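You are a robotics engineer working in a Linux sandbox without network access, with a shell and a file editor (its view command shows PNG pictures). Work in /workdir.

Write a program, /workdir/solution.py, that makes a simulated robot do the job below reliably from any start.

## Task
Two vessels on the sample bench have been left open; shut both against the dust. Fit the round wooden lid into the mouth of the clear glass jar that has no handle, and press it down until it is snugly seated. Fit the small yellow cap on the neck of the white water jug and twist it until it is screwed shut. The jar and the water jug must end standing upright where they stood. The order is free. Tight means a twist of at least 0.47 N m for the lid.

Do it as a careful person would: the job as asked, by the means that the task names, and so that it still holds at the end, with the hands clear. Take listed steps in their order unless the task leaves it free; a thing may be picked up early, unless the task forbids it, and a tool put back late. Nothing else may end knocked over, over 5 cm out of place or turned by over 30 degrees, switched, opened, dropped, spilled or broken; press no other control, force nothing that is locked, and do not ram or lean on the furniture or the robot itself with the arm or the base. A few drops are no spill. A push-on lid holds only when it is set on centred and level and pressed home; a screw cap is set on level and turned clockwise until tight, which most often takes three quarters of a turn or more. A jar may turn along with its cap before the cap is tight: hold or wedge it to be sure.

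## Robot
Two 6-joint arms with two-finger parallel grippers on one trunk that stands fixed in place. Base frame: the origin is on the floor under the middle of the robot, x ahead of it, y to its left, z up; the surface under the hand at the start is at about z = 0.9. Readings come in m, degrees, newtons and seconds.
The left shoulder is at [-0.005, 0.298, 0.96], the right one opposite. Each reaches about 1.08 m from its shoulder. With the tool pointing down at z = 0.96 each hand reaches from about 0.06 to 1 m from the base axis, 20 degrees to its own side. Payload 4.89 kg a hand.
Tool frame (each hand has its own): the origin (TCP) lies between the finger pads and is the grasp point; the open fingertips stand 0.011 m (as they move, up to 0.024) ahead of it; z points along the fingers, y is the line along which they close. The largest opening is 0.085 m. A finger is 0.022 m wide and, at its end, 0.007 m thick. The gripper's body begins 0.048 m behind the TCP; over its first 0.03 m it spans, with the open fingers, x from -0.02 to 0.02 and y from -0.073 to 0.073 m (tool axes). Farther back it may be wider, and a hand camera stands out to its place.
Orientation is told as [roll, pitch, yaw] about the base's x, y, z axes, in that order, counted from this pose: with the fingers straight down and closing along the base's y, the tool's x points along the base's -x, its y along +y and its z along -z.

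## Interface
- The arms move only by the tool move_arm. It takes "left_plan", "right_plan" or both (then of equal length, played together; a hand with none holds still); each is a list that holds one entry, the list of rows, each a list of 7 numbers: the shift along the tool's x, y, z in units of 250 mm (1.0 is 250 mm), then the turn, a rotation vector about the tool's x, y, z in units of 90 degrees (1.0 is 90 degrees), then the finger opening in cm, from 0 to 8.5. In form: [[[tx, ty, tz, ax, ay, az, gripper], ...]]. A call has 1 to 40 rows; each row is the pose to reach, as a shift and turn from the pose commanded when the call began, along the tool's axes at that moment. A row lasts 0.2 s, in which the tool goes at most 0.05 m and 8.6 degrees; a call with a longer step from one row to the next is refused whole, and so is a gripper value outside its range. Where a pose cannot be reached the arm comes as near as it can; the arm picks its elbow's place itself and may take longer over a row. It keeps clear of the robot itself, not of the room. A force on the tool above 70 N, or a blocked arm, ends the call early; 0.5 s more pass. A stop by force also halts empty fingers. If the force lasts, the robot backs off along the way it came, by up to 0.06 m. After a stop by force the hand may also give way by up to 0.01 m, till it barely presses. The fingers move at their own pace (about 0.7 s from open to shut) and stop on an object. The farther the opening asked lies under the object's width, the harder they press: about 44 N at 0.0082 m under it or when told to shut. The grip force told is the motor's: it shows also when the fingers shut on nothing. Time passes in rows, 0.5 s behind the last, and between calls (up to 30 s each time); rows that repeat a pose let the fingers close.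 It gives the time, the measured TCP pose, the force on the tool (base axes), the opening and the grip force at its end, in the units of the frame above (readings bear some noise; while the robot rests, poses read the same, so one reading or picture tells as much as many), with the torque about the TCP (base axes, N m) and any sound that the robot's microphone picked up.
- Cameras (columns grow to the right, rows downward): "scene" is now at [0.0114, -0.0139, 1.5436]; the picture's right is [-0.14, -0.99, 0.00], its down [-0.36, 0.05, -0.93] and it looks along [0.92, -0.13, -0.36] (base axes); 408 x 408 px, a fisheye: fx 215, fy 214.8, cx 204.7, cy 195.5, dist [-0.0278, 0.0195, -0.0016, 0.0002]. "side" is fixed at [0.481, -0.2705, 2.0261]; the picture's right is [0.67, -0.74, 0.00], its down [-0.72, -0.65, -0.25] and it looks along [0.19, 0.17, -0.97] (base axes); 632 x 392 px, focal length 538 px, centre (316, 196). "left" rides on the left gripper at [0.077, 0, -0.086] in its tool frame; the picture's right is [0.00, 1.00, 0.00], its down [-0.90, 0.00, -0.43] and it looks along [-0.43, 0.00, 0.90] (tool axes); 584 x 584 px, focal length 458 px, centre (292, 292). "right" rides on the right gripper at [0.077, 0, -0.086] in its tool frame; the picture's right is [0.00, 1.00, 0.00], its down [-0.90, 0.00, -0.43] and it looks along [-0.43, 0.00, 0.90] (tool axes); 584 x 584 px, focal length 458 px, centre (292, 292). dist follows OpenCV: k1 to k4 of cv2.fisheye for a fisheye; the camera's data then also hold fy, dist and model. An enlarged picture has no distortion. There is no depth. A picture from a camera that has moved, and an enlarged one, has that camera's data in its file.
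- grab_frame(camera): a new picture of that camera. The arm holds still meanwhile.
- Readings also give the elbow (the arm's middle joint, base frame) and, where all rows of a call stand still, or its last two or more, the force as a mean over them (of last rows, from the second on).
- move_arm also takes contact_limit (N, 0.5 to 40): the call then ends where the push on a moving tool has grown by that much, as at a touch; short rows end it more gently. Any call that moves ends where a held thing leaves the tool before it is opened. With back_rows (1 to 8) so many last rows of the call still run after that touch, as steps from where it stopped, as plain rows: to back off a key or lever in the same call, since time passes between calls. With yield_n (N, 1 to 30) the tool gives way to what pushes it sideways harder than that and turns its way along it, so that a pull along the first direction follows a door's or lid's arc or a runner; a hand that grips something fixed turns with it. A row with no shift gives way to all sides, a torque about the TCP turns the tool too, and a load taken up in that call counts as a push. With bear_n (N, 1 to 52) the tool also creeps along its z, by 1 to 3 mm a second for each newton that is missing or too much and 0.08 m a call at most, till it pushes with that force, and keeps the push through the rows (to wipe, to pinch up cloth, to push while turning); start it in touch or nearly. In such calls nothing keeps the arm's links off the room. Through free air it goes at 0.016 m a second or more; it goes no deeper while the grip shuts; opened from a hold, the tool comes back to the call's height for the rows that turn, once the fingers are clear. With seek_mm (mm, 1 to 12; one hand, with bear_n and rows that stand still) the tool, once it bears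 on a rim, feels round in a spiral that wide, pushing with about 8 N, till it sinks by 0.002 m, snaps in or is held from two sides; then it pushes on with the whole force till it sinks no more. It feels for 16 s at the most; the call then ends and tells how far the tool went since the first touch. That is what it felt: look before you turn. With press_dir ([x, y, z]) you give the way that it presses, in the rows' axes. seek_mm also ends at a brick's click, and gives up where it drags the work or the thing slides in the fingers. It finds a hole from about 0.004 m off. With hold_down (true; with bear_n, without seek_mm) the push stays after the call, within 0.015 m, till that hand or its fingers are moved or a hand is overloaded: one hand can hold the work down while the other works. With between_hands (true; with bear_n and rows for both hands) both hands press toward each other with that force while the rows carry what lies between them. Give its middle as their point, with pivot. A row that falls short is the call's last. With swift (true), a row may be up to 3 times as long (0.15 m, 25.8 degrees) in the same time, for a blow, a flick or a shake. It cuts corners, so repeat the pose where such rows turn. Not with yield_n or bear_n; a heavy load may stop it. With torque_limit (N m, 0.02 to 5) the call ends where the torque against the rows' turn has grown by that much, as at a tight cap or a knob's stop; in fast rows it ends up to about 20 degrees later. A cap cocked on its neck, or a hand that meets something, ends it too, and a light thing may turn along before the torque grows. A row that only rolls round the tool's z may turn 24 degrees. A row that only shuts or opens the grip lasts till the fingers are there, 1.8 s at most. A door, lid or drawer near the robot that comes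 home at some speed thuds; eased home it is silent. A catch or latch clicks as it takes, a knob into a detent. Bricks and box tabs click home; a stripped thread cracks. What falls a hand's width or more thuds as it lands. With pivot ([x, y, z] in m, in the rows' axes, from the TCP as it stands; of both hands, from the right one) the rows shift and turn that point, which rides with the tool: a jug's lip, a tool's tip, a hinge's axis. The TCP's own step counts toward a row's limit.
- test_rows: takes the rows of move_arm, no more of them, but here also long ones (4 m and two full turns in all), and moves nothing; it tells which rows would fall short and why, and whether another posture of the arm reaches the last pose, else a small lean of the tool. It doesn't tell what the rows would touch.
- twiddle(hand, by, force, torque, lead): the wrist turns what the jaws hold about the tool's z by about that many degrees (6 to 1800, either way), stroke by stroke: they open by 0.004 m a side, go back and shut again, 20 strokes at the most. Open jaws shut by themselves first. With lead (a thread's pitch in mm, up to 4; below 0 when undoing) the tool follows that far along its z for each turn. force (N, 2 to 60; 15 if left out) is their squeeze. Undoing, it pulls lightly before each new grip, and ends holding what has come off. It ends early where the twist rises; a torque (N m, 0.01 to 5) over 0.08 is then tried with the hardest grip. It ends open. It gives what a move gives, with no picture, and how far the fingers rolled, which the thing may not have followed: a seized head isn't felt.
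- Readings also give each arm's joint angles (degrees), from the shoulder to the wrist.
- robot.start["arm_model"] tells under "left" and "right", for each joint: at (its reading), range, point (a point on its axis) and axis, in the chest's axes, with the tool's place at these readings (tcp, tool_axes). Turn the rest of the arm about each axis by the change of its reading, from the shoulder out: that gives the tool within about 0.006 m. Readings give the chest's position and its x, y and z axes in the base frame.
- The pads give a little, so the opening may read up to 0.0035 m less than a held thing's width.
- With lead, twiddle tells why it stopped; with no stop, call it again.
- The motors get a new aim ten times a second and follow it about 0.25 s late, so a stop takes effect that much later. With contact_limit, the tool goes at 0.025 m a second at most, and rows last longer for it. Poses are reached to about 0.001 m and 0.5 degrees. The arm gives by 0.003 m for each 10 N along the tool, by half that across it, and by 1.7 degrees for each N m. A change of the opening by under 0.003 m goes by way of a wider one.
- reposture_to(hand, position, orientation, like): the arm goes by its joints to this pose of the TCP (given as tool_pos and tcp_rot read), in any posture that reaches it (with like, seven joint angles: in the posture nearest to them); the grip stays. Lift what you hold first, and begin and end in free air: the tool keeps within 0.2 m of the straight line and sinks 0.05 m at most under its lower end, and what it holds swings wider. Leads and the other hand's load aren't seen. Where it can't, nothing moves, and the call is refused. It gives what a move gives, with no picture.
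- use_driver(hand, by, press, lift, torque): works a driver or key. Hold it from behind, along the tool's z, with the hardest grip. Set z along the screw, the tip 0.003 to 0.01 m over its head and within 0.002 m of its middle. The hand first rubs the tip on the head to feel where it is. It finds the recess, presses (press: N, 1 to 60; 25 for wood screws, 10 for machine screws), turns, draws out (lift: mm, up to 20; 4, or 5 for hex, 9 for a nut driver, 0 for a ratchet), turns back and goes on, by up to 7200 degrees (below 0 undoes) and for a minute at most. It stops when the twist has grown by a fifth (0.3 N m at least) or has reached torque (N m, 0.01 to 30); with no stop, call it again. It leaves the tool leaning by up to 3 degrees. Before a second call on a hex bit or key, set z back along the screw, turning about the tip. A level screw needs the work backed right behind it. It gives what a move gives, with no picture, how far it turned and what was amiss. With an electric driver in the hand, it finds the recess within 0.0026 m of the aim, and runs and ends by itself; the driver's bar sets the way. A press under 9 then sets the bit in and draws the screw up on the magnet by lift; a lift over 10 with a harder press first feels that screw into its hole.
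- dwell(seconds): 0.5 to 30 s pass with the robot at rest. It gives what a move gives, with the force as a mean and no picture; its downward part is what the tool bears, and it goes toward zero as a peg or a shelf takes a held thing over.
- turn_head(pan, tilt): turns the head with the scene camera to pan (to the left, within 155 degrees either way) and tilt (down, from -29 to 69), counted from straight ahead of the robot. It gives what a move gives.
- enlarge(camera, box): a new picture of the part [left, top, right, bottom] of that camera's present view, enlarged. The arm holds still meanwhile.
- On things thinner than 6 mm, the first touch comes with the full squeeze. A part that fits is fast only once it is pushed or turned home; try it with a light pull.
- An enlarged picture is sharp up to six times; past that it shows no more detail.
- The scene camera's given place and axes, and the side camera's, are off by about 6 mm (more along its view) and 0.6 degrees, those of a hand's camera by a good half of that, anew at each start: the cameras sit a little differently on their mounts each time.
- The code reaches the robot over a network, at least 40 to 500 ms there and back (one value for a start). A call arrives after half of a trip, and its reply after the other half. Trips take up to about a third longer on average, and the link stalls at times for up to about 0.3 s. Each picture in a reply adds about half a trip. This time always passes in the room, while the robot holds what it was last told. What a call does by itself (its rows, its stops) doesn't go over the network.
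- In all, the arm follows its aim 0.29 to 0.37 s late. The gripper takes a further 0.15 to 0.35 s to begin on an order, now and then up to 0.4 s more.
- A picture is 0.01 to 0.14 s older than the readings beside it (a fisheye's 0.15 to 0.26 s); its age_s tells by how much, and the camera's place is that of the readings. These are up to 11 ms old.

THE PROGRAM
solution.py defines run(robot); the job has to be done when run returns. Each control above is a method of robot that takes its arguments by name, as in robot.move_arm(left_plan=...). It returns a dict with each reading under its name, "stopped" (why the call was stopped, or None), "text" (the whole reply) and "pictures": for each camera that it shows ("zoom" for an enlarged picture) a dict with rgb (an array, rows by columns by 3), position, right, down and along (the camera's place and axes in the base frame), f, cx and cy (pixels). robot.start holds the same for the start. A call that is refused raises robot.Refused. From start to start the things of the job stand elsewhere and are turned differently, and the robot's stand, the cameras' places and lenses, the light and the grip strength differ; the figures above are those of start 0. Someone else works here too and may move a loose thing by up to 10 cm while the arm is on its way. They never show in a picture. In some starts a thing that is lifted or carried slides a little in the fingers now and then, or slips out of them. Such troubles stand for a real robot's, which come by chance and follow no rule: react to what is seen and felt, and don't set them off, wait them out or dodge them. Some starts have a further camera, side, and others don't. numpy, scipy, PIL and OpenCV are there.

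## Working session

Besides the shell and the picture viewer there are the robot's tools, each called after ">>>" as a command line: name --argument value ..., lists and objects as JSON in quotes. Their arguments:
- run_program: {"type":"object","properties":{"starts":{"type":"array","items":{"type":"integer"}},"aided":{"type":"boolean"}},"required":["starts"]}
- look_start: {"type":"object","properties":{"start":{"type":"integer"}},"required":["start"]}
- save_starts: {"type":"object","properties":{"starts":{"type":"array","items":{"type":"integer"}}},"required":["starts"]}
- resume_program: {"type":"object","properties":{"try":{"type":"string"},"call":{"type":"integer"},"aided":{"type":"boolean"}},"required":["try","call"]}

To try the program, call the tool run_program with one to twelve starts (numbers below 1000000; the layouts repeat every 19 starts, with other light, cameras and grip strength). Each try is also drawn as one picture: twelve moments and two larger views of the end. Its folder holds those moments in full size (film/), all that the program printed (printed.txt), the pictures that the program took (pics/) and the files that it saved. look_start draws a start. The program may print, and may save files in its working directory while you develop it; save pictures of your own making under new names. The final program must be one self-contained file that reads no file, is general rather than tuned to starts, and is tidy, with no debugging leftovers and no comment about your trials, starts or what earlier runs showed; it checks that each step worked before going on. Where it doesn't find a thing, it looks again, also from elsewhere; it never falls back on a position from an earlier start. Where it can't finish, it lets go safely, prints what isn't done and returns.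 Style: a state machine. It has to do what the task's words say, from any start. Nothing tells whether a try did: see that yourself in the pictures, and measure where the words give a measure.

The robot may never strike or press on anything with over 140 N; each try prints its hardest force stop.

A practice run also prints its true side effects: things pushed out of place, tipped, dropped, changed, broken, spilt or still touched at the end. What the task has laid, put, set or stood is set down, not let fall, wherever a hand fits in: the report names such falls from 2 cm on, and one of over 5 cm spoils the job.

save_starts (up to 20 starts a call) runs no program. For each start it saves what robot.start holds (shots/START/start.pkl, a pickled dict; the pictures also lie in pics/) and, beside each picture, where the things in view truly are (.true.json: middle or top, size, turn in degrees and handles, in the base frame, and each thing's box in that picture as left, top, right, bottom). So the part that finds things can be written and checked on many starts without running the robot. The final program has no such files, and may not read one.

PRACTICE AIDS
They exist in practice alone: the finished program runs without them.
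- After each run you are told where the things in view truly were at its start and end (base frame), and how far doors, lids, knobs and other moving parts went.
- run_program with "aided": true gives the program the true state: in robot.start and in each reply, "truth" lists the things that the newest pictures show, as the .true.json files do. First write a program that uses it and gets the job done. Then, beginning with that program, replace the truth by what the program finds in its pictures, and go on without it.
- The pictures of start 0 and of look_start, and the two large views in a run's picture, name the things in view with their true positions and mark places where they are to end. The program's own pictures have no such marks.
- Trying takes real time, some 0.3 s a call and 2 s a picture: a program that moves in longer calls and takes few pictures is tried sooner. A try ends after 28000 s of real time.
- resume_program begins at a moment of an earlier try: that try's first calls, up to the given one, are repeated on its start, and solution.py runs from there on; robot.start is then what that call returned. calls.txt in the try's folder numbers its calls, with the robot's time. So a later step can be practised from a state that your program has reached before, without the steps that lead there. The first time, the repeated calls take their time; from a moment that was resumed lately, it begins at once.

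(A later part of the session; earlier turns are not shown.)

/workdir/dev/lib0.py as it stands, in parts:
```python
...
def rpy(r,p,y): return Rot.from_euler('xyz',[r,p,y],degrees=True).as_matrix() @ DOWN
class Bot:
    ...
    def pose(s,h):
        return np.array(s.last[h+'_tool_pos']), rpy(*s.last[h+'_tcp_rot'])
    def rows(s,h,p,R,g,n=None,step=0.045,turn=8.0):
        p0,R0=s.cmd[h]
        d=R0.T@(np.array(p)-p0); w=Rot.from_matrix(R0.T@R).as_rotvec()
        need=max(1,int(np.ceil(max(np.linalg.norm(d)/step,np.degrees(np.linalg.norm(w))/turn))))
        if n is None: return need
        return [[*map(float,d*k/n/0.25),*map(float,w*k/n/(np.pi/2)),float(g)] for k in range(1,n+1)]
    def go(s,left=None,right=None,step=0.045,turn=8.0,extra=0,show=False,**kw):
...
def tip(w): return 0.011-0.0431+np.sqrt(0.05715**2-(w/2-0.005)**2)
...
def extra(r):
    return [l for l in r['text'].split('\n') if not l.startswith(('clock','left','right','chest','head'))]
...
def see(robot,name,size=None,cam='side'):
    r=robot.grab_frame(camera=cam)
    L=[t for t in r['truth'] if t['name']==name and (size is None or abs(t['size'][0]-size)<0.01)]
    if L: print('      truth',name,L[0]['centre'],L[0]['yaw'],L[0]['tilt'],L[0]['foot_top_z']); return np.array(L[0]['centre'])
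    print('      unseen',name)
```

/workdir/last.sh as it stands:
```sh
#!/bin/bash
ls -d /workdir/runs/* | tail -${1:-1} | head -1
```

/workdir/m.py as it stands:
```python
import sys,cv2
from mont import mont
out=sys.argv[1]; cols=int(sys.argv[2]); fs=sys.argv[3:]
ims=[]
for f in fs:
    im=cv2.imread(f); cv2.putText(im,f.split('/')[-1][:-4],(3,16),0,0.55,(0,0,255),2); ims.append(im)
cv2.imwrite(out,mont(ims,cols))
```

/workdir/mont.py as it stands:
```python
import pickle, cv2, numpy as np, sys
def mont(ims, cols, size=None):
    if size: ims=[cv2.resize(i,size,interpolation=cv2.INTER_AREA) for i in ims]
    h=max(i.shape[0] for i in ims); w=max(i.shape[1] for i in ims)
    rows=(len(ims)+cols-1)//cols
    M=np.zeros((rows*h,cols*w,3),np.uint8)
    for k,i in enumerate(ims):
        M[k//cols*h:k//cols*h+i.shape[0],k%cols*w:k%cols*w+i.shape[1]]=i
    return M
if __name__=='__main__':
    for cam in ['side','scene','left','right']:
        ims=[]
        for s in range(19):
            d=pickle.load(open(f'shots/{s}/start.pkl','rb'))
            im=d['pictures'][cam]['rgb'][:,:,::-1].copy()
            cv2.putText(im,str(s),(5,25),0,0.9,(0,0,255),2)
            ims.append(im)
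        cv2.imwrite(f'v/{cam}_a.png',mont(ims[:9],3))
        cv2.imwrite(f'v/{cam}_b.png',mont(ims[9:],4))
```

>>> run_program --starts '[2]' --aided true

```text
start 2: the program ran to its end; ended at 53 s after 36 calls; force stops 0; side effects: none; picture: runs/006_start2/film.png
truly, at the start (base frame, m): sample jar middle [0.533, 0.007, 0.982], turned 80.0 degrees; deionised water jug middle [0.821, -0.095, 0.999], turned -164.0 degrees; measuring jug middle [0.58, -0.308, 0.972], turned -70.0 degrees; lid middle [0.58, 0.21, 0.913], turned 90.0 degrees; lid middle [0.54, -0.15, 0.911], turned 90.0 degrees
truly, at the end (base frame, m): sample jar middle [0.533, 0.007, 0.982], turned 80.0 degrees; deionised water jug middle [0.821, -0.095, 0.999], turned -164.0 degrees; lid middle [0.533, 0.007, 1.068], turned 124.0 degrees; measuring jug middle [0.58, -0.308, 0.972], turned -70.0 degrees; lid middle [0.54, -0.15, 0.911], turned 90.0 degrees; sponge middle [0.54, 0.35, 0.916]; sample scale tare button middle [0.716, 0.36, 0.964], slid to -0.0 (shut 0.0, open 0.002); rubber stamp middle [0.78, 0.192, 0.939], turned -90.0 degrees; ink pad middle [0.76, 0.052, 0.908], turned -90.0 degrees
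truly, parts that move: sample scale tare button slides from 0 (shut) to 2 (open) mm: -0 at the start, -0 to -0 on the way, -0 at the end; left sample bench drawer slides from 0 (shut) to 415 (open) mm: 0 at the start, 0 to 0 on the way, 0 at the end
.7, -1.0, -0.1], [-0.1, -0.0, -0.0])]
      truth lid [0.58, 0.21, 0.932] 89.0 0 [0.92, 0.945]
lift t 25.3 L [3.5, 4.9, -0.5] [0.07, -0.06, 0.06] R [-3.9, -4.0, -0.3] [-0.08, 0.05, 0.02] z 1.1293 1.1294 0.0506 0.0505  
   err  [([0.5, 1.1, 0.6], [0.3, -0.2, 0.2]), ([-1.0, -1.3, 0.7], [-0.2, -0.1, -0.1])]
      truth lid [0.58, 0.21, 1.106] 89.0 0 [1.093, 1.119]
over t 31.1 L [0.7, 6.1, 0.3] [0.09, -0.01, 0.09] R [-2.2, -5.6, 0.0] [-0.11, 0.02, 0.04] z 1.128 1.1285 0.0506 0.0514  
   err  [([-0.4, 1.7, -0.7], [0.1, -0.1, 0.0]), ([-0.2, -1.0, -0.2], [-0.3, 0.2, 0.0])]
      truth lid [0.533, 0.007, 1.105] 124.0 0 [1.093, 1.118]
      truth sample jar [0.533, 0.007, 0.982] 80.0 0 [0.9, 1.064]
over t 33.0 L [1.6, 5.7, -0.6] [0.06, -0.01, 0.06] R [-1.2, -4.5, 0.2] [-0.08, 0.01, 0.09] z 1.1281 1.1284 0.0506 0.0514  
   err  [([-0.4, 1.7, -0.6], [0.1, -0.1, 0.0]), ([-0.1, -1.0, -0.3], [-0.3, 0.2, 0.0])]
      truth lid [0.533, 0.007, 1.105] 124.0 0 [1.092, 1.118]
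      truth sample jar [0.533, 0.007, 0.982] 80.0 0 [0.9, 1.064]
near t 35.6 L [-0.3, 5.6, 0.3] [0.1, -0.02, 0.02] R [-0.2, -6.6, 0.5] [-0.13, 0.0, 0.07] z 1.1046 1.1047 0.0506 0.0505  
   err  [([-0.3, 1.4, -0.1], [0.4, -0.1, 0.1]), ([-0.4, -1.3, 0.0], [-0.3, 0.2, 0.0])]
      truth lid [0.533, 0.007, 1.082] 124.0 0 [1.069, 1.095]
      truth sample jar [0.533, 0.007, 0.982] 80.0 0 [0.9, 1.064]
z 1.082 t 38.2 L [-1.0, 6.3, 0.0] [0.1, -0.06, -0.02] R [0.4, -7.3, -1.0] [-0.09, 0.0, 0.0] z 1.1011 1.1004 0.0506 0.0505  
z 1.079 t 40.3 L [0.8, 6.3, 0.2] [0.12, 0.0, 0.04] R [0.3, -5.5, 0.8] [-0.1, 0.07, 0.07] z 1.0978 1.0982 0.0506 0.0505  
z 1.076 t 42.2 L [-0.3, 5.9, 0.3] [0.1, -0.04, 0.01] R [-0.5, -5.6, 0.3] [-0.09, 0.01, 0.05] z 1.0951 1.0946 0.0506 0.0505  
z 1.073 t 44.3 L [0.2, 5.4, 0.6] [0.07, 0.04, 0.05] R [-0.7, -5.6, -0.1] [-0.12, 0.05, 0.05] z 1.0919 1.0924 0.0506 0.0505  
z 1.07 t 46.1 L [0.7, 5.0, 1.9] [0.04, -0.05, 0.08] R [-0.6, -5.0, 1.6] [-0.05, 0.08, 0.1] z 1.0907 1.09 0.0506 0.0505  
z 1.068 t 48.0 L [0.2, 6.6, 2.4] [0.06, -0.03, 0.04] R [-0.8, -6.6, 2.6] [-0.05, 0.02, 0.03] z 1.0885 1.0884 0.0512 0.051  
      truth lid [0.533, 0.007, 1.068] 124.0 0 [1.055, 1.081]
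      truth sample jar [0.533, 0.007, 0.982] 80.0 0 [0.9, 1.064]
open t 50.6 L [0.2, -0.1, 0.0] [-0.02, -0.01, -0.05] R [0.4, -0.5, -0.3] [-0.02, -0.04, -0.01] z 1.0868 1.0876 0.0506 0.0505  ['heard: snap']
      truth lid [0.533, 0.007, 1.068] 124.0 0 [1.056, 1.081]
      truth lid [0.533, 0.007, 1.068] 124.0 0 [1.056, 1.081]
```

```bash
cd /workdir; head -32 $(./last.sh)/printed.txt
```

```text
   err a [([0.8, 0.7, -1.2], [-0.1, 0.1, -0.0]), ([-0.7, 0.7, -0.5], [0.1, 0.2, 0.0])]
   err a [([-0.5, -0.8, 0.1], [0.1, -0.1, 0.0]), ([0.2, -0.3, 0.3], [0.1, -0.3, -0.3])]
[  -2.754    0.649   74.765   80.617 -128.358] [-2.8, 13.1, 0.0, 74.8, 80.5, 80.7, -128.3]
[ 38.433   0.699  62.443  86.799 -15.915] [38.4, 25.7, 0.0, 62.5, 100.0, 86.8, -15.9]
   err b [([1.1, 0.3, 0.2], [0.1, 0.0, 0.1]), ([0.4, -0.2, 0.6], [0.1, -0.3, -0.1])]
 t 6.7 L [0.5, 0.2, 0.6] [0.0, -0.04, 0.01] R [0.1, 1.3, 0.2] [0.01, -0.01, 0.0] z 0.9689 0.9693 0.0503 0.0503  
   err c [([-0.2, 0.3, 0.2], [0.1, -0.1, 0.2]), ([0.9, -0.7, 0.8], [0.1, -0.3, -0.1])]
 t 8.6 L [-0.3, 1.1, 0.5] [0.01, -0.01, 0.0] R [0.6, -0.1, -0.4] [-0.01, -0.02, -0.01] z 0.9359 0.9365 0.0503 0.0503  
gap 0.001 t 10.9 L [-0.3, 0.4, -0.3] [0.02, 0.04, 0.0] R [0.4, -0.1, -0.3] [0.0, -0.03, 0.0] z 0.9357 0.9358 0.0503 0.0503  
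   err  [([-0.1, 0.0, 0.0], [0.1, -0.1, 0.2]), ([0.1, -0.0, 0.1], [0.1, -0.3, -0.1])]
gap 0 t 12.6 L [0.1, 0.1, -0.1] [0.03, -0.01, 0.0] R [0.2, 0.6, -0.4] [-0.01, -0.02, 0.0] z 0.9358 0.936 0.0503 0.0503  
   err  [([-0.5, -0.4, 0.1], [0.1, -0.1, 0.2]), ([-0.6, 0.0, 0.3], [0.1, -0.3, -0.1])]
gap -0.001 t 14.3 L [1.1, 0.6, 0.4] [0.03, -0.04, 0.03] R [-1.0, -0.5, -0.4] [0.03, 0.02, 0.04] z 0.9358 0.9361 0.0503 0.0503  
   err  [([-0.1, -0.3, 0.1], [0.1, -0.1, 0.2]), ([-0.0, 0.3, 0.4], [-0.0, -0.2, -0.1])]
gap -0.002 t 15.9 L [2.4, 2.3, -0.2] [0.05, -0.06, 0.03] R [-2.6, -2.9, 0.7] [-0.05, 0.05, 0.1] z 0.936 0.9361 0.0503 0.0503  
   err  [([0.4, 0.1, 0.3], [0.2, -0.2, 0.2]), ([-0.2, -0.9, 0.4], [-0.1, -0.1, -0.0])]
gap -0.003 t 17.6 L [3.7, 6.0, 0.6] [0.09, -0.06, 0.02] R [-4.0, -5.1, 0.6] [-0.05, 0.13, 0.06] z 0.9358 0.9361 0.0503 0.0503  
   err  [([1.2, 1.0, 0.1], [0.3, -0.2, 0.2]), ([-0.7, -1.3, 0.4], [-0.1, -0.0, -0.1])]
      truth lid [0.58, 0.21, 0.913] 89.0 0 [0.9, 0.925]
lift t 20.2 L [4.5, 4.0, -0.2] [0.07, -0.05, 0.06] R [-4.6, -3.9, 0.2] [-0.08, 0.07, 0.09] z 0.9553 0.9556 0.0506 0.0505  
   err  [([0.7, 1.5, -0.4], [0.3, -0.3, 0.3]), ([-0.7, -1.0, -0.1], [-0.1, -0.0, -0.0])]
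      truth lid [0.58, 0.21, 0.932] 89.0 0 [0.92, 0.945]
lift t 25.3 L [3.5, 4.9, -0.5] [0.07, -0.06, 0.06] R [-3.9, -4.0, -0.3] [-0.08, 0.05, 0.02] z 1.1293 1.1294 0.0506 0.0505  
   err  [([0.5, 1.1, 0.6], [0.3, -0.2, 0.2]), ([-1.0, -1.3, 0.7], [-0.2, -0.1, -0.1])]
      truth lid [0.58, 0.21, 1.106] 89.0 0 [1.093, 1.119]
over t 31.1 L [0.7, 6.1, 0.3] [0.09, -0.01, 0.09] R [-2.2, -5.6, 0.0] [-0.11, 0.02, 0.04] z 1.128 1.1285 0.0506 0.0514  
   err  [([-0.4, 1.7, -0.7], [0.1, -0.1, 0.0]), ([-0.2, -1.0, -0.2], [-0.3, 0.2, 0.0])]
      truth lid [0.533, 0.007, 1.105] 124.0 0 [1.093, 1.118]
      truth sample jar [0.533, 0.007, 0.982] 80.0 0 [0.9, 1.064]
over t 33.0 L [1.6, 5.7, -0.6] [0.06, -0.01, 0.06] R [-1.2, -4.5, 0.2] [-0.08, 0.01, 0.09] z 1.1281 1.1284 0.0506 0.0514  
   err  [([-0.4, 1.7, -0.6], [0.1, -0.1, 0.0]), ([-0.1, -1.0, -0.3], [-0.3, 0.2, 0.0])]
      truth lid [0.533, 0.007, 1.105] 124.0 0 [1.092, 1.118]
```

```bash
cd /workdir; cat >> dev/lib0.py <<'E'
def capose(c,z,yaw,t,w=0.048):
    R=rpy(0,-t,yaw)
    return np.array([c[0],c[1],z])-R@np.array([0,0,tip(0.048)-0.008]),R,w*100
def stroke(b,c,y0,y1,t,g,dz=0,turn=6,hold=2,**kw):
    p0,R0=b.cmd['right']
    n=max(1,int(np.ceil(abs(y1-y0)/turn))); rows=[]
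    ax=np.array([c[0],c[1],0])
    for k in range(1,n+1):
        Q=Rot.from_euler('z',(y1-y0)*k/n,degrees=True).as_matrix()
        p=ax+Q@(p0-ax)+[0,0,dz*k/n]; R=Q@R0
        rows.append([*map(float,R0.T@(p-p0)/0.25),*map(float,Rot.from_matrix(R0.T@R).as_rotvec()/(np.pi/2)),g])
    if 'bear_n' in kw: kw['press_dir']=(R0.T@[0,0,-1]).tolist()
    b.last=b.r.move_arm(right_plan=[rows+[rows[-1]]*hold],**kw)
    b.cmd['right']=b.pose('right') if (b.last['stopped'] or 'bear_n' in kw) else (p,R)
    b.grip['right']=g
    return b.last
def fr(r,tag=''):
    print(tag,'t',r['clock'],r['right_tool_pos'],r['right_tcp_rot'],'F',r['right_contact_force'],'T',r['right_ft_torque'],'w',r['right_width'],r['right_grip_force'],extra(r) or '')
E
cat > dev/e5.py <<'E'
def run(robot):
    b=Bot(robot); b.grip={'left':5,'right':5}
    jar=see(robot,'sample jar'); cap=see(robot,'lid',0.048); jug=see(robot,'deionised water jug')
    b.go(left=([jar[0],jar[1],1.13],rpy(0,0,-60),0),right=([0.45,-0.25,1.2],rpy(0,0,20),7),extra=2)
    r=b.go(left=([jar[0],jar[1],1.107],rpy(0,0,-60),0),step=0.005)
    for f in (10,30,50):
        r=b.go(left=(*b.cmd['left'],0),extra=6,bear_n=f); print(r['left_tool_pos'],r['left_contact_force'],extra(r)); see(robot,'lid',0.1)
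    b.go(left=([jar[0],jar[1],1.15],rpy(0,0,-60),0)); see(robot,'lid',0.1)
    b.go(left=([0.4,0.25,1.25],rpy(0,0,0),0))
    T=25;Y=20
    b.go(right=capose(cap,1.0,Y,T,0.07)); cap=see(robot,'lid',0.048,'right')
    b.go(right=capose(cap,0.914,Y,T,0.07),step=0.015)
    r=b.go(right=capose(cap,0.914,Y,T,0.0),extra=2); fr(r,'grip'); see(robot,'lid',0.048,'right')
    r=b.go(right=capose(cap,1.16,Y,T,0.0),step=0.03); fr(r,'lift'); see(robot,'lid',0.048,'right')
    Y=60
    r=b.go(right=capose(jug,1.16,Y,T,0.0),step=0.03); fr(r,'over'); jug=see(robot,'deionised water jug',None,'right')
    r=b.go(right=capose(jug,1.125,Y,T,0.0),step=0.01); fr(r,'over'); jug=see(robot,'deionised water jug',None,'right'); see(robot,'lid',0.048)
    r=b.go(right=capose(jug,1.09,Y,T,0.0),step=0.002,contact_limit=4); fr(r,'touch'); see(robot,'lid',0.048,'right')
    r=stroke(b,jug,0,0,T,0,hold=5,bear_n=10); fr(r,'bear'); see(robot,'lid',0.048,'right')
    for k in range(7):
        y0=r['right_tcp_rot'][2]
        r=stroke(b,jug,y0,-20,T,0,bear_n=15,torque_limit=0.3); fr(r,'stroke'); see(robot,'lid',0.048,'right'); see(robot,'deionised water jug')
        if r['stopped']: break
        r=stroke(b,jug,0,0,T,6,hold=3); fr(r,'open')
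        r=stroke(b,jug,r['right_tcp_rot'][2],Y,T,6,turn=8,hold=0)
        r=stroke(b,jug,0,0,T,0,hold=1); fr(r,'shut')
E
cat dev/lib0.py dev/e5.py > solution.py
```

```text
(no output)
```

>>> resume_program --try "runs/006_start2" --call 36 --aided true

```text
start 2: the program ran to its end; ended at 139 s after 57 calls; force stops 0; side effects: water can is still touched; picture: runs/007_start2/film.png
truly, at the start (base frame, m): sample jar middle [0.533, 0.007, 0.982], turned 80.0 degrees; deionised water jug middle [0.821, -0.095, 0.999], turned -164.0 degrees; measuring jug middle [0.58, -0.308, 0.972], turned -70.0 degrees; lid middle [0.58, 0.21, 0.913], turned 90.0 degrees; lid middle [0.54, -0.15, 0.911], turned 90.0 degrees
truly, at the end (base frame, m): sample jar middle [0.533, 0.007, 0.982], turned 80.0 degrees; deionised water jug middle [0.843, -0.063, 1.0], turned 109.0 degrees; lid middle [0.845, -0.062, 1.092], turned -152.0 degrees; ink pad middle [0.76, 0.052, 0.908], turned -90.0 degrees; lid middle [0.533, 0.007, 1.068], turned 124.0 degrees; spray bottle middle [0.98, 0.15, 1.035], turned -90.0 degrees; measuring jug middle [0.58, -0.308, 0.972], turned -70.0 degrees; rubber stamp middle [0.78, 0.192, 0.939], turned -90.0 degrees; sponge middle [0.54, 0.35, 0.916]; analyser plug middle [1.039, -0.39, 1.06], turned 90.0 degrees; analyser cord middle [0.917, -0.438, 0.944]; sample scale tare button middle [0.716, 0.36, 0.964], slid to -0.0 (shut 0.0, open 0.002)
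truly, parts that move: sample scale tare button slides from 0 (shut) to 2 (open) mm: -0 at the start, -0 to -0 on the way, -0 at the end; left sample bench drawer slides from 0 (shut) to 415 (open) mm: 0 at the start, 0 to 0 on the way, 0 at the end; right sample bench drawer slides from 0 (shut) to 415 (open) mm: 0 at the start, 0 to 0 on the way, 0 at the end; spray bottle trigger turns from 0 (shut) to 20 (open) degrees: -0 at the start, -0 to -0 on the way, -0 at the end
094] 130.0 0 [1.082, 1.105]
bear t 88.3 [0.8186, -0.1003, 1.1088] [0.2, -25.2, 59.8] F [2.4, -1.2, 10.3] T [0.13, 0.42, -0.07] w 0.0474 26.6 
      truth lid [0.821, -0.096, 1.094] 130.0 0 [1.082, 1.105]
stroke t 92.3 [0.8158, -0.0941, 1.1081] [0.2, -26.0, -19.5] F [5.6, -1.6, 16.3] T [-0.12, 0.01, 0.03] w 0.0474 26.4 
      truth lid [0.821, -0.096, 1.093] 51.0 0 [1.082, 1.104]
      truth deionised water jug [0.821, -0.096, 0.999] -165.0 0 [0.9, 1.098]
open t 95.8 [0.8163, -0.0942, 1.1081] [0.1, -25.9, -19.5] F [0.4, 0.5, -0.7] T [-0.02, 0.01, 0.0] w 0.0603 0.0 
shut t 100.5 [0.8191, -0.0994, 1.1003] [0.5, -26.0, 59.6] F [-0.2, -0.5, 2.9] T [-0.01, -0.05, -0.01] w 0.0478 26.0 
stroke t 104.4 [0.8165, -0.0942, 1.0995] [0.1, -26.4, -19.9] F [5.8, -2.4, 15.4] T [-0.09, -0.09, 0.02] w 0.0478 26.1 
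      truth lid [0.82, -0.095, 1.092] -28.0 0 [1.081, 1.103]
      truth deionised water jug [0.821, -0.096, 0.999] -165.0 0 [0.9, 1.098]
open t 107.9 [0.817, -0.0946, 1.0995] [0.1, -26.3, -19.9] F [0.0, 0.4, -0.7] T [0.03, 0.0, 0.05] w 0.0602 0.0 
shut t 112.9 [0.8185, -0.0986, 1.0931] [0.0, -26.3, 60.0] F [-1.3, -2.1, 3.2] T [-0.22, -0.5, -0.02] w 0.047 27.0 
stroke t 116.7 [0.8163, -0.0916, 1.0921] [0.2, -26.2, -19.9] F [5.0, 1.5, 16.2] T [-0.11, -0.14, 0.13] w 0.047 26.5 
      truth lid [0.821, -0.093, 1.091] -105.0 0 [1.08, 1.102]
      truth deionised water jug [0.821, -0.093, 0.999] -171.0 0 [0.9, 1.098]
open t 119.8 [0.8164, -0.0915, 1.0922] [0.2, -26.2, -19.9] F [0.2, -0.1, 1.0] T [-0.01, 0.0, -0.03] w 0.06 0.1 
shut t 125.0 [0.8159, -0.0999, 1.0879] [-0.6, -26.4, 60.5] F [2.6, -0.4, 8.2] T [-0.16, -0.44, 0.13] w 0.0449 26.2 
stroke t 128.8 [0.8157, -0.0924, 1.0876] [0.0, -26.5, -20.1] F [2.8, -0.8, 16.2] T [-0.33, -0.15, 0.15] w 0.0443 25.1 
      truth lid [0.837, -0.1, 1.091] -157.0 0 [1.08, 1.103]
      truth deionised water jug [0.838, -0.1, 0.999] 104.0 0 [0.9, 1.098]
open t 132.1 [0.8162, -0.0923, 1.0877] [-0.2, -26.4, -20.0] F [-0.6, 0.2, 0.3] T [0.0, 0.0, -0.01] w 0.0602 0.0 
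shut t 136.9 [0.8163, -0.1018, 1.0859] [0.5, -27.1, 59.4] F [-0.8, -6.4, 12.8] T [0.16, -0.17, -0.04] w 0.0003 17.0 
stroke t 138.8 [0.8123, -0.0985, 1.0834] [0.9, -26.6, 30.7] F [-1.9, -3.1, 1.4] T [-0.02, -0.01, -0.01] w 0.0003 20.5 ['stopped in row 7 (right hand): the held thing left the tool; the commanded pose is now the measured one']
      truth lid [0.845, -0.062, 1.092] -152.0 1 [1.08, 1.103]
      truth deionised water jug [0.843, -0.063, 1.0] 109.0 1 [0.9, 1.099]
```

```bash
cd /workdir; cat $(./last.sh)/printed.txt | cut -c1-420
```

```text
      truth sample jar [0.533, 0.007, 0.982] 80.0 0 [0.9, 1.064]
      truth lid [0.54, -0.15, 0.911] 90.0 0 [0.9, 0.922]
      truth deionised water jug [0.821, -0.095, 0.999] -164.0 0 [0.9, 1.098]
[0.5338, 0.0075, 1.1048] [-0.3, 0.7, 10.8] []
      truth lid [0.533, 0.007, 1.068] 124.0 0 [1.056, 1.081]
[0.5338, 0.0075, 1.1047] [-1.2, 1.1, 29.4] []
      truth lid [0.533, 0.007, 1.068] 124.0 0 [1.055, 1.081]
[0.5337, 0.0075, 1.1046] [-2.2, 1.4, 50.5] []
      truth lid [0.533, 0.007, 1.068] 124.0 0 [1.055, 1.081]
      truth lid [0.533, 0.007, 1.068] 124.0 0 [1.056, 1.081]
      truth lid [0.54, -0.15, 0.911] 90.0 0 [0.9, 0.922]
grip t 74.3 [0.5359, -0.1529, 0.9263] [0.2, -25.2, 19.9] F [0.4, -0.5, -0.2] T [-0.01, 0.01, 0.02] w 0.0474 26.2 
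      truth lid [0.541, -0.151, 0.911] 90.0 0 [0.9, 0.922]
lift t 77.0 [0.535, -0.1532, 1.1731] [0.2, -25.2, 19.9] F [-0.1, 0.4, -0.8] T [0.02, -0.01, 0.0] w 0.0474 26.6 
      truth lid [0.54, -0.151, 1.158] 90.0 0 [1.147, 1.169]
over t 80.2 [0.8174, -0.1006, 1.1727] [-0.3, -25.1, 60.2] F [-0.9, 0.5, -0.4] T [0.01, -0.02, 0.0] w 0.0474 26.8 
      truth deionised water jug [0.821, -0.095, 0.999] -164.0 0 [0.9, 1.098]
over t 81.8 [0.8183, -0.1003, 1.139] [-0.3, -25.1, 60.1] F [0.3, 0.4, 0.7] T [0.0, -0.01, 0.02] w 0.0474 26.7 
      truth deionised water jug [0.821, -0.095, 0.999] -164.0 0 [0.9, 1.098]
      truth lid [0.821, -0.096, 1.124] 130.0 0 [1.113, 1.135]
STOP stopped in row 17 (right hand): the force on the tool changed by as much as was asked; the commanded pose now lies on the row's line, as far along as the tool got
touch t 86.2 [0.8187, -0.1002, 1.1088] [0.0, -25.1, 60.0] F [0.8, -1.2, 0.5] T [0.17, 0.25, 0.03] w 0.0474 26.3 ["stopped in row 17 (right hand): the force on the tool changed by as much as was asked; the commanded pose now lies on the row's line, as far along as the tool got"]
      truth lid [0.821, -0.096, 1.094] 130.0 0 [1.082, 1.105]
bear t 88.3 [0.8186, -0.1003, 1.1088] [0.2, -25.2, 59.8] F [2.4, -1.2, 10.3] T [0.13, 0.42, -0.07] w 0.0474 26.6 
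      truth lid [0.821, -0.096, 1.094] 130.0 0 [1.082, 1.105]
stroke t 92.3 [0.8158, -0.0941, 1.1081] [0.2, -26.0, -19.5] F [5.6, -1.6, 16.3] T [-0.12, 0.01, 0.03] w 0.0474 26.4 
      truth lid [0.821, -0.096, 1.093] 51.0 0 [1.082, 1.104]
      truth deionised water jug [0.821, -0.096, 0.999] -165.0 0 [0.9, 1.098]
open t 95.8 [0.8163, -0.0942, 1.1081] [0.1, -25.9, -19.5] F [0.4, 0.5, -0.7] T [-0.02, 0.01, 0.0] w 0.0603 0.0 
shut t 100.5 [0.8191, -0.0994, 1.1003] [0.5, -26.0, 59.6] F [-0.2, -0.5, 2.9] T [-0.01, -0.05, -0.01] w 0.0478 26.0 
stroke t 104.4 [0.8165, -0.0942, 1.0995] [0.1, -26.4, -19.9] F [5.8, -2.4, 15.4] T [-0.09, -0.09, 0.02] w 0.0478 26.1 
      truth lid [0.82, -0.095, 1.092] -28.0 0 [1.081, 1.103]
      truth deionised water jug [0.821, -0.096, 0.999] -165.0 0 [0.9, 1.098]
open t 107.9 [0.817, -0.0946, 1.0995] [0.1, -26.3, -19.9] F [0.0, 0.4, -0.7] T [0.03, 0.0, 0.05] w 0.0602 0.0 
shut t 112.9 [0.8185, -0.0986, 1.0931] [0.0, -26.3, 60.0] F [-1.3, -2.1, 3.2] T [-0.22, -0.5, -0.02] w 0.047 27.0 
stroke t 116.7 [0.8163, -0.0916, 1.0921] [0.2, -26.2, -19.9] F [5.0, 1.5, 16.2] T [-0.11, -0.14, 0.13] w 0.047 26.5 
      truth lid [0.821, -0.093, 1.091] -105.0 0 [1.08, 1.102]
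      truth deionised water jug [0.821, -0.093, 0.999] -171.0 0 [0.9, 1.098]
open t 119.8 [0.8164, -0.0915, 1.0922] [0.2, -26.2, -19.9] F [0.2, -0.1, 1.0] T [-0.01, 0.0, -0.03] w 0.06 0.1 
shut t 125.0 [0.8159, -0.0999, 1.0879] [-0.6, -26.4, 60.5] F [2.6, -0.4, 8.2] T [-0.16, -0.44, 0.13] w 0.0449 26.2 
stroke t 128.8 [0.8157, -0.0924, 1.0876] [0.0, -26.5, -20.1] F [2.8, -0.8, 16.2] T [-0.33, -0.15, 0.15] w 0.0443 25.1 
      truth lid [0.837, -0.1, 1.091] -157.0 0 [1.08, 1.103]
      truth deionised water jug [0.838, -0.1, 0.999] 104.0 0 [0.9, 1.098]
open t 132.1 [0.8162, -0.0923, 1.0877] [-0.2, -26.4, -20.0] F [-0.6, 0.2, 0.3] T [0.0, 0.0, -0.01] w 0.0602 0.0 
shut t 136.9 [0.8163, -0.1018, 1.0859] [0.5, -27.1, 59.4] F [-0.8, -6.4, 12.8] T [0.16, -0.17, -0.04] w 0.0003 17.0 
stroke t 138.8 [0.8123, -0.0985, 1.0834] [0.9, -26.6, 30.7] F [-1.9, -3.1, 1.4] T [-0.02, -0.01, -0.01] w 0.0003 20.5 ['stopped in row 7 (right hand): the held thing left the tool; the commanded pose is now the measured one']
      truth lid [0.845, -0.062, 1.092] -152.0 1 [1.08, 1.103]
      truth deionised water jug [0.843, -0.063, 1.0] 109.0 1 [0.9, 1.099]
```

```bash
cd /workdir; cat >> dev/lib0.py <<'E'
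def both(robot,cam='side'):
    r=robot.grab_frame(camera=cam); o={}
    for t in r['truth']:
        if t['name']=='deionised water jug': o['jug']=t
        if t['name']=='lid' and t['size'][0]<0.06: o['cap']=t
    s='      '+' '.join(f"{k} {t['centre']} {t['yaw']} {t['tilt']}" for k,t in o.items())
    if len(o)==2: s+=' rel %.0f'%((o['jug']['yaw']-o['cap']['yaw'])%360)
    print(s)
E
cat > dev/e6.py <<'E'
def run(robot):
    b=Bot(robot)
    cap=see(robot,'lid',0.048); jug=see(robot,'deionised water jug')
    b.go(left=([0.35,0.3,1.25],rpy(0,0,0),0))
    T=0;Y=0
    b.go(right=capose(cap,1.1,Y,T,0.07)); cap=see(robot,'lid',0.048,'right')
    b.go(right=capose(cap,1.0,Y,T,0.07)); cap=see(robot,'lid',0.048,'right')
    b.go(right=capose(cap,0.910,Y,T,0.07),step=0.015)
    r=b.go(right=capose(cap,0.910,Y,T,0.0),extra=2); fr(r,'grip'); see(robot,'lid',0.048,'right')
    r=b.go(right=capose(cap,1.16,Y,T,0.0),step=0.03); 
    Y=170
    r=b.go(right=capose(jug,1.16,Y,T,0.0),step=0.03); fr(r,'over'); jug=see(robot,'deionised water jug',None,'right')
    r=b.go(right=capose(jug,1.125,Y,T,0.0),step=0.01); jug=see(robot,'deionised water jug',None,'right')
    r=b.go(right=capose(jug,1.08,Y,T,0.0),step=0.002,contact_limit=4); fr(r,'touch'); both(robot,'right')
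    r=stroke(b,jug,0,0,T,0,hold=5,bear_n=10); fr(r,'bear'); both(robot,'right')
    b.last=robot.dwell(seconds=1); fr(b.last,'dwell')
    r=stroke(b,jug,0,-180,T,0,bear_n=10,torque_limit=0.2,turn=10); fr(r,'stroke'); both(robot,'right')
    b.last=robot.dwell(seconds=1); fr(b.last,'dwell')
    r=stroke(b,jug,0,0,T,0,hold=5,bear_n=40); fr(r,'bear'); both(robot,'right')
    for k in range(12):
        r=stroke(b,jug,0,-10,T,0,bear_n=40,turn=3); fr(r,'stroke'); both(robot,'right')
        if abs(r['right_ft_torque'][2])>0.9: break
E
cat dev/lib0.py dev/e6.py > solution.py
```

```text
(no output)
```

>>> run_program --starts '[9]' --aided true

```text
start 9: the program ran to its end; ended at 65 s after 49 calls; force stops 0; side effects: water can/cap is still touched; picture: runs/008_start9/film.png
truly, at the start (base frame, m): sample jar middle [0.426, 0.002, 0.982], turned -163.0 degrees; deionised water jug middle [0.655, -0.2, 0.999], turned 67.0 degrees; lid middle [0.53, 0.21, 0.913], turned 90.0 degrees; lid middle [0.49, -0.15, 0.911], turned 90.0 degrees; sponge middle [0.49, 0.35, 0.916]; measuring jug middle [0.53, -0.416, 0.972], turned -70.0 degrees
truly, at the end (base frame, m): sample jar middle [0.426, 0.002, 0.982], turned -163.0 degrees; deionised water jug middle [0.656, -0.202, 0.999], turned 31.0 degrees; lid middle [0.657, -0.202, 1.091], turned -37.0 degrees; ink pad middle [0.71, -0.055, 0.908], turned -90.0 degrees; measuring jug middle [0.53, -0.416, 0.972], turned -70.0 degrees; rubber stamp middle [0.73, 0.085, 0.939], turned -90.0 degrees; analyser cord middle [0.867, -0.438, 0.944]; sponge middle [0.49, 0.35, 0.916]; analyser plug middle [0.989, -0.39, 1.06], turned 90.0 degrees; lid middle [0.53, 0.21, 0.913], turned 90.0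 degrees; right sample bench drawer middle [0.578, -0.479, 0.778], slid to 0.0 (shut 0.0, open 0.415)
truly, parts that move: right sample bench drawer slides from 0 (shut) to 415 (open) mm: 0 at the start, 0 to 0 on the way, 0 at the end; left sample bench drawer slides from 0 (shut) to 415 (open) mm: 0 at the start, 0 to 0 on the way, 0 at the end
, 1.1042] [0.1, -0.2, -10.0] F [-3.5, 0.8, 38.0] T [-0.06, 0.43, 0.07] w 0.0478 41.7 
      jug [0.655, -0.2, 0.999] 67.0 0 cap [0.655, -0.2, 1.091] 80.0 0 rel 347
stroke t 39.8 [0.6554, -0.1996, 1.1041] [-0.2, -0.5, -19.8] F [-5.1, 0.3, 40.5] T [-0.25, 0.26, 0.02] w 0.0478 41.6 
      jug [0.655, -0.2, 0.999] 67.0 0 cap [0.655, -0.2, 1.091] 70.0 0 rel 357
stroke t 42.0 [0.6553, -0.1996, 1.104] [-0.2, -0.6, -29.9] F [-6.4, 0.6, 42.7] T [-0.37, 0.43, -0.01] w 0.0478 41.2 
      jug [0.655, -0.2, 0.999] 67.0 0 cap [0.655, -0.2, 1.091] 61.0 0 rel 6
stroke t 44.2 [0.6553, -0.1995, 1.1039] [-0.3, -0.6, -40.0] F [-5.3, 1.3, 38.3] T [-0.14, 0.18, 0.04] w 0.0478 42.1 
      jug [0.655, -0.2, 0.999] 67.0 0 cap [0.655, -0.2, 1.091] 51.0 0 rel 16
stroke t 46.5 [0.6553, -0.1995, 1.1037] [-0.1, -0.6, -49.8] F [-4.0, 2.8, 40.2] T [-0.08, 0.25, 0.07] w 0.0478 42.2 
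      jug [0.655, -0.2, 0.999] 67.0 0 cap [0.655, -0.2, 1.091] 41.0 0 rel 26
stroke t 48.7 [0.6552, -0.1997, 1.1037] [0.0, -0.6, -59.9] F [-4.0, 2.9, 39.4] T [-0.14, 0.26, 0.03] w 0.0478 42.0 
      jug [0.655, -0.2, 0.999] 67.0 0 cap [0.655, -0.2, 1.091] 31.0 0 rel 36
stroke t 51.0 [0.6553, -0.1999, 1.1036] [-0.1, -0.4, -69.9] F [-3.6, 2.1, 40.8] T [-0.11, 0.37, 0.02] w 0.0478 41.9 
      jug [0.655, -0.2, 0.999] 67.0 0 cap [0.655, -0.2, 1.091] 20.0 0 rel 47
stroke t 53.2 [0.6554, -0.2001, 1.1036] [0.0, -0.2, -79.4] F [-6.0, 2.1, 39.5] T [-0.13, 0.14, 0.31] w 0.0478 41.9 
      jug [0.655, -0.2, 0.999] 67.0 0 cap [0.655, -0.2, 1.091] 11.0 0 rel 56
stroke t 55.4 [0.6562, -0.1998, 1.1035] [0.3, -0.2, -89.1] F [-1.9, 2.0, 40.0] T [0.03, 0.03, 0.53] w 0.0478 42.1 
      jug [0.656, -0.2, 0.999] 65.0 0 cap [0.656, -0.2, 1.091] 1.0 0 rel 64
stroke t 57.6 [0.6572, -0.2005, 1.1036] [0.3, -0.2, -98.8] F [0.5, 0.7, 41.3] T [-0.12, 0.09, 0.67] w 0.0478 41.8 
      jug [0.657, -0.2, 0.999] 58.0 0 cap [0.657, -0.201, 1.091] -8.0 0 rel 66
stroke t 59.9 [0.6568, -0.2017, 1.1035] [0.7, -0.2, -109.0] F [-0.5, -2.5, 39.6] T [-0.2, -0.16, 0.6] w 0.0478 41.4 
      jug [0.657, -0.202, 0.999] 49.0 0 cap [0.657, -0.202, 1.091] -18.0 0 rel 67
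stroke t 62.1 [0.6565, -0.2019, 1.1033] [0.6, -0.3, -118.8] F [0.7, 0.0, 41.0] T [0.03, 0.06, 0.68] w 0.0478 41.9 
      jug [0.657, -0.202, 0.999] 41.0 0 cap [0.657, -0.202, 1.091] -27.0 0 rel 68
stroke t 64.3 [0.6563, -0.2022, 1.1033] [0.4, -0.3, -128.7] F [0.2, -1.0, 40.3] T [-0.13, 0.04, 0.64] w 0.0478 42.8 
      jug [0.656, -0.202, 0.999] 31.0 0 cap [0.657, -0.202, 1.091] -37.0 0 rel 68
```

```bash
cd /workdir; head -24 $(./last.sh)/printed.txt | cut -c1-320
```

```text
      truth lid [0.49, -0.15, 0.911] 90.0 0 [0.9, 0.922]
      truth deionised water jug [0.655, -0.2, 0.999] 67.0 0 [0.9, 1.098]
      truth lid [0.49, -0.15, 0.911] 90.0 0 [0.9, 0.922]
      truth lid [0.49, -0.15, 0.911] 90.0 0 [0.9, 0.922]
grip t 10.1 [0.4904, -0.1499, 0.9237] [0.1, 0.0, 0.0] F [0.0, 0.2, -0.5] T [-0.02, -0.01, -0.02] w 0.0478 41.9 
      truth lid [0.49, -0.15, 0.911] 90.0 0 [0.9, 0.922]
over t 18.2 [0.6566, -0.2003, 1.1732] [-0.1, 0.0, 169.9] F [0.2, -0.4, 0.2] T [-0.01, -0.04, 0.01] w 0.0478 41.7 
      truth deionised water jug [0.655, -0.2, 0.999] 67.0 0 [0.9, 1.098]
      truth deionised water jug [0.655, -0.2, 0.999] 67.0 0 [0.9, 1.098]
STOP stopped in row 19 (right hand): the force on the tool changed by as much as was asked; the commanded pose now lies on the row's line, as far along as the tool got
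touch t 24.7 [0.6546, -0.1998, 1.1061] [0.0, 0.0, 169.8] F [-0.2, 0.8, 0.2] T [-0.06, 0.0, 0.03] w 0.0478 41.3 ["stopped in row 19 (right hand): the force on the tool changed by as much as was asked; the commanded pose now lies on the row's line, as far along as the tool got"]
      jug [0.655, -0.2, 0.999] 67.0 0 cap [0.655, -0.2, 1.093] -100.0 0 rel 167
bear t 26.9 [0.6546, -0.1998, 1.1061] [0.0, 0.0, 169.8] F [-0.5, 0.2, 8.0] T [-0.08, 0.04, -0.01] w 0.0478 42.3 
      jug [0.655, -0.2, 0.999] 67.0 0 cap [0.655, -0.2, 1.093] -100.0 0 rel 167
dwell t 28.8 [0.6546, -0.1998, 1.1061] [0.0, 0.0, 169.8] F [-1.0, 1.0, 9.1] T [-0.07, 0.15, -0.02] w 0.0478 41.4 
stroke t 33.6 [0.6556, -0.1998, 1.1042] [0.1, 0.0, -10.0] F [-3.2, 0.3, 7.2] T [0.02, 0.08, 0.05] w 0.0478 41.1 
      jug [0.655, -0.2, 0.999] 67.0 0 cap [0.655, -0.2, 1.091] 80.0 0 rel 347
dwell t 35.4 [0.6556, -0.1998, 1.1042] [0.1, 0.0, -10.0] F [-4.1, 0.2, 7.8] T [0.02, 0.1, 0.02] w 0.0478 41.6 
bear t 37.5 [0.6555, -0.1997, 1.1042] [0.1, -0.2, -10.0] F [-3.5, 0.8, 38.0] T [-0.06, 0.43, 0.07] w 0.0478 41.7 
      jug [0.655, -0.2, 0.999] 67.0 0 cap [0.655, -0.2, 1.091] 80.0 0 rel 347
stroke t 39.8 [0.6554, -0.1996, 1.1041] [-0.2, -0.5, -19.8] F [-5.1, 0.3, 40.5] T [-0.25, 0.26, 0.02] w 0.0478 41.6 
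      jug [0.655, -0.2, 0.999] 67.0 0 cap [0.655, -0.2, 1.091] 70.0 0 rel 357
stroke t 42.0 [0.6553, -0.1996, 1.104] [-0.2, -0.6, -29.9] F [-6.4, 0.6, 42.7] T [-0.37, 0.43, -0.01] w 0.0478 41.2 
      jug [0.655, -0.2, 0.999] 67.0 0 cap [0.655, -0.2, 1.091] 61.0 0 rel 6
```

```bash
cd /workdir; p=runs/006_start2/pics; ls $p | grep png | tr '\n' ' '; q=runs/007_start2/pics; ls $q | grep png | tr '\n' ' '; L=($(ls $p/*_left.png)); R=($(ls $p/*_right.png)); Q=($(ls $q/*_right.png)); python3 m.py v/a.png 3 ${L[1]} ${L[5]} ${R[3]} ${L[7]} ${Q[4]} ${Q[5]}
```

```text
000_left.png 000_right.png 000_scene.png 000_side.png 012_left.png 014_right.png 016_left.png 019_left.png 022_left.png 023_right.png 025_left.png 026_right.png 028_left.png 029_right.png 038_left.png 039_right.png 042_left.png 044_left.png 045_left.png 046_side.png 047_side.png 048_side.png 053_side.png 056_side.png 058_side.png 060_side.png 064_right.png 068_right.png 070_right.png 073_right.png 075_right.png 076_side.png 079_right.png 081_right.png 084_right.png 085_side.png 092_right.png 093_side.png 100_right.png 101_side.png 107_right.png 108_side.png 114_right.png 115_side.png 
```

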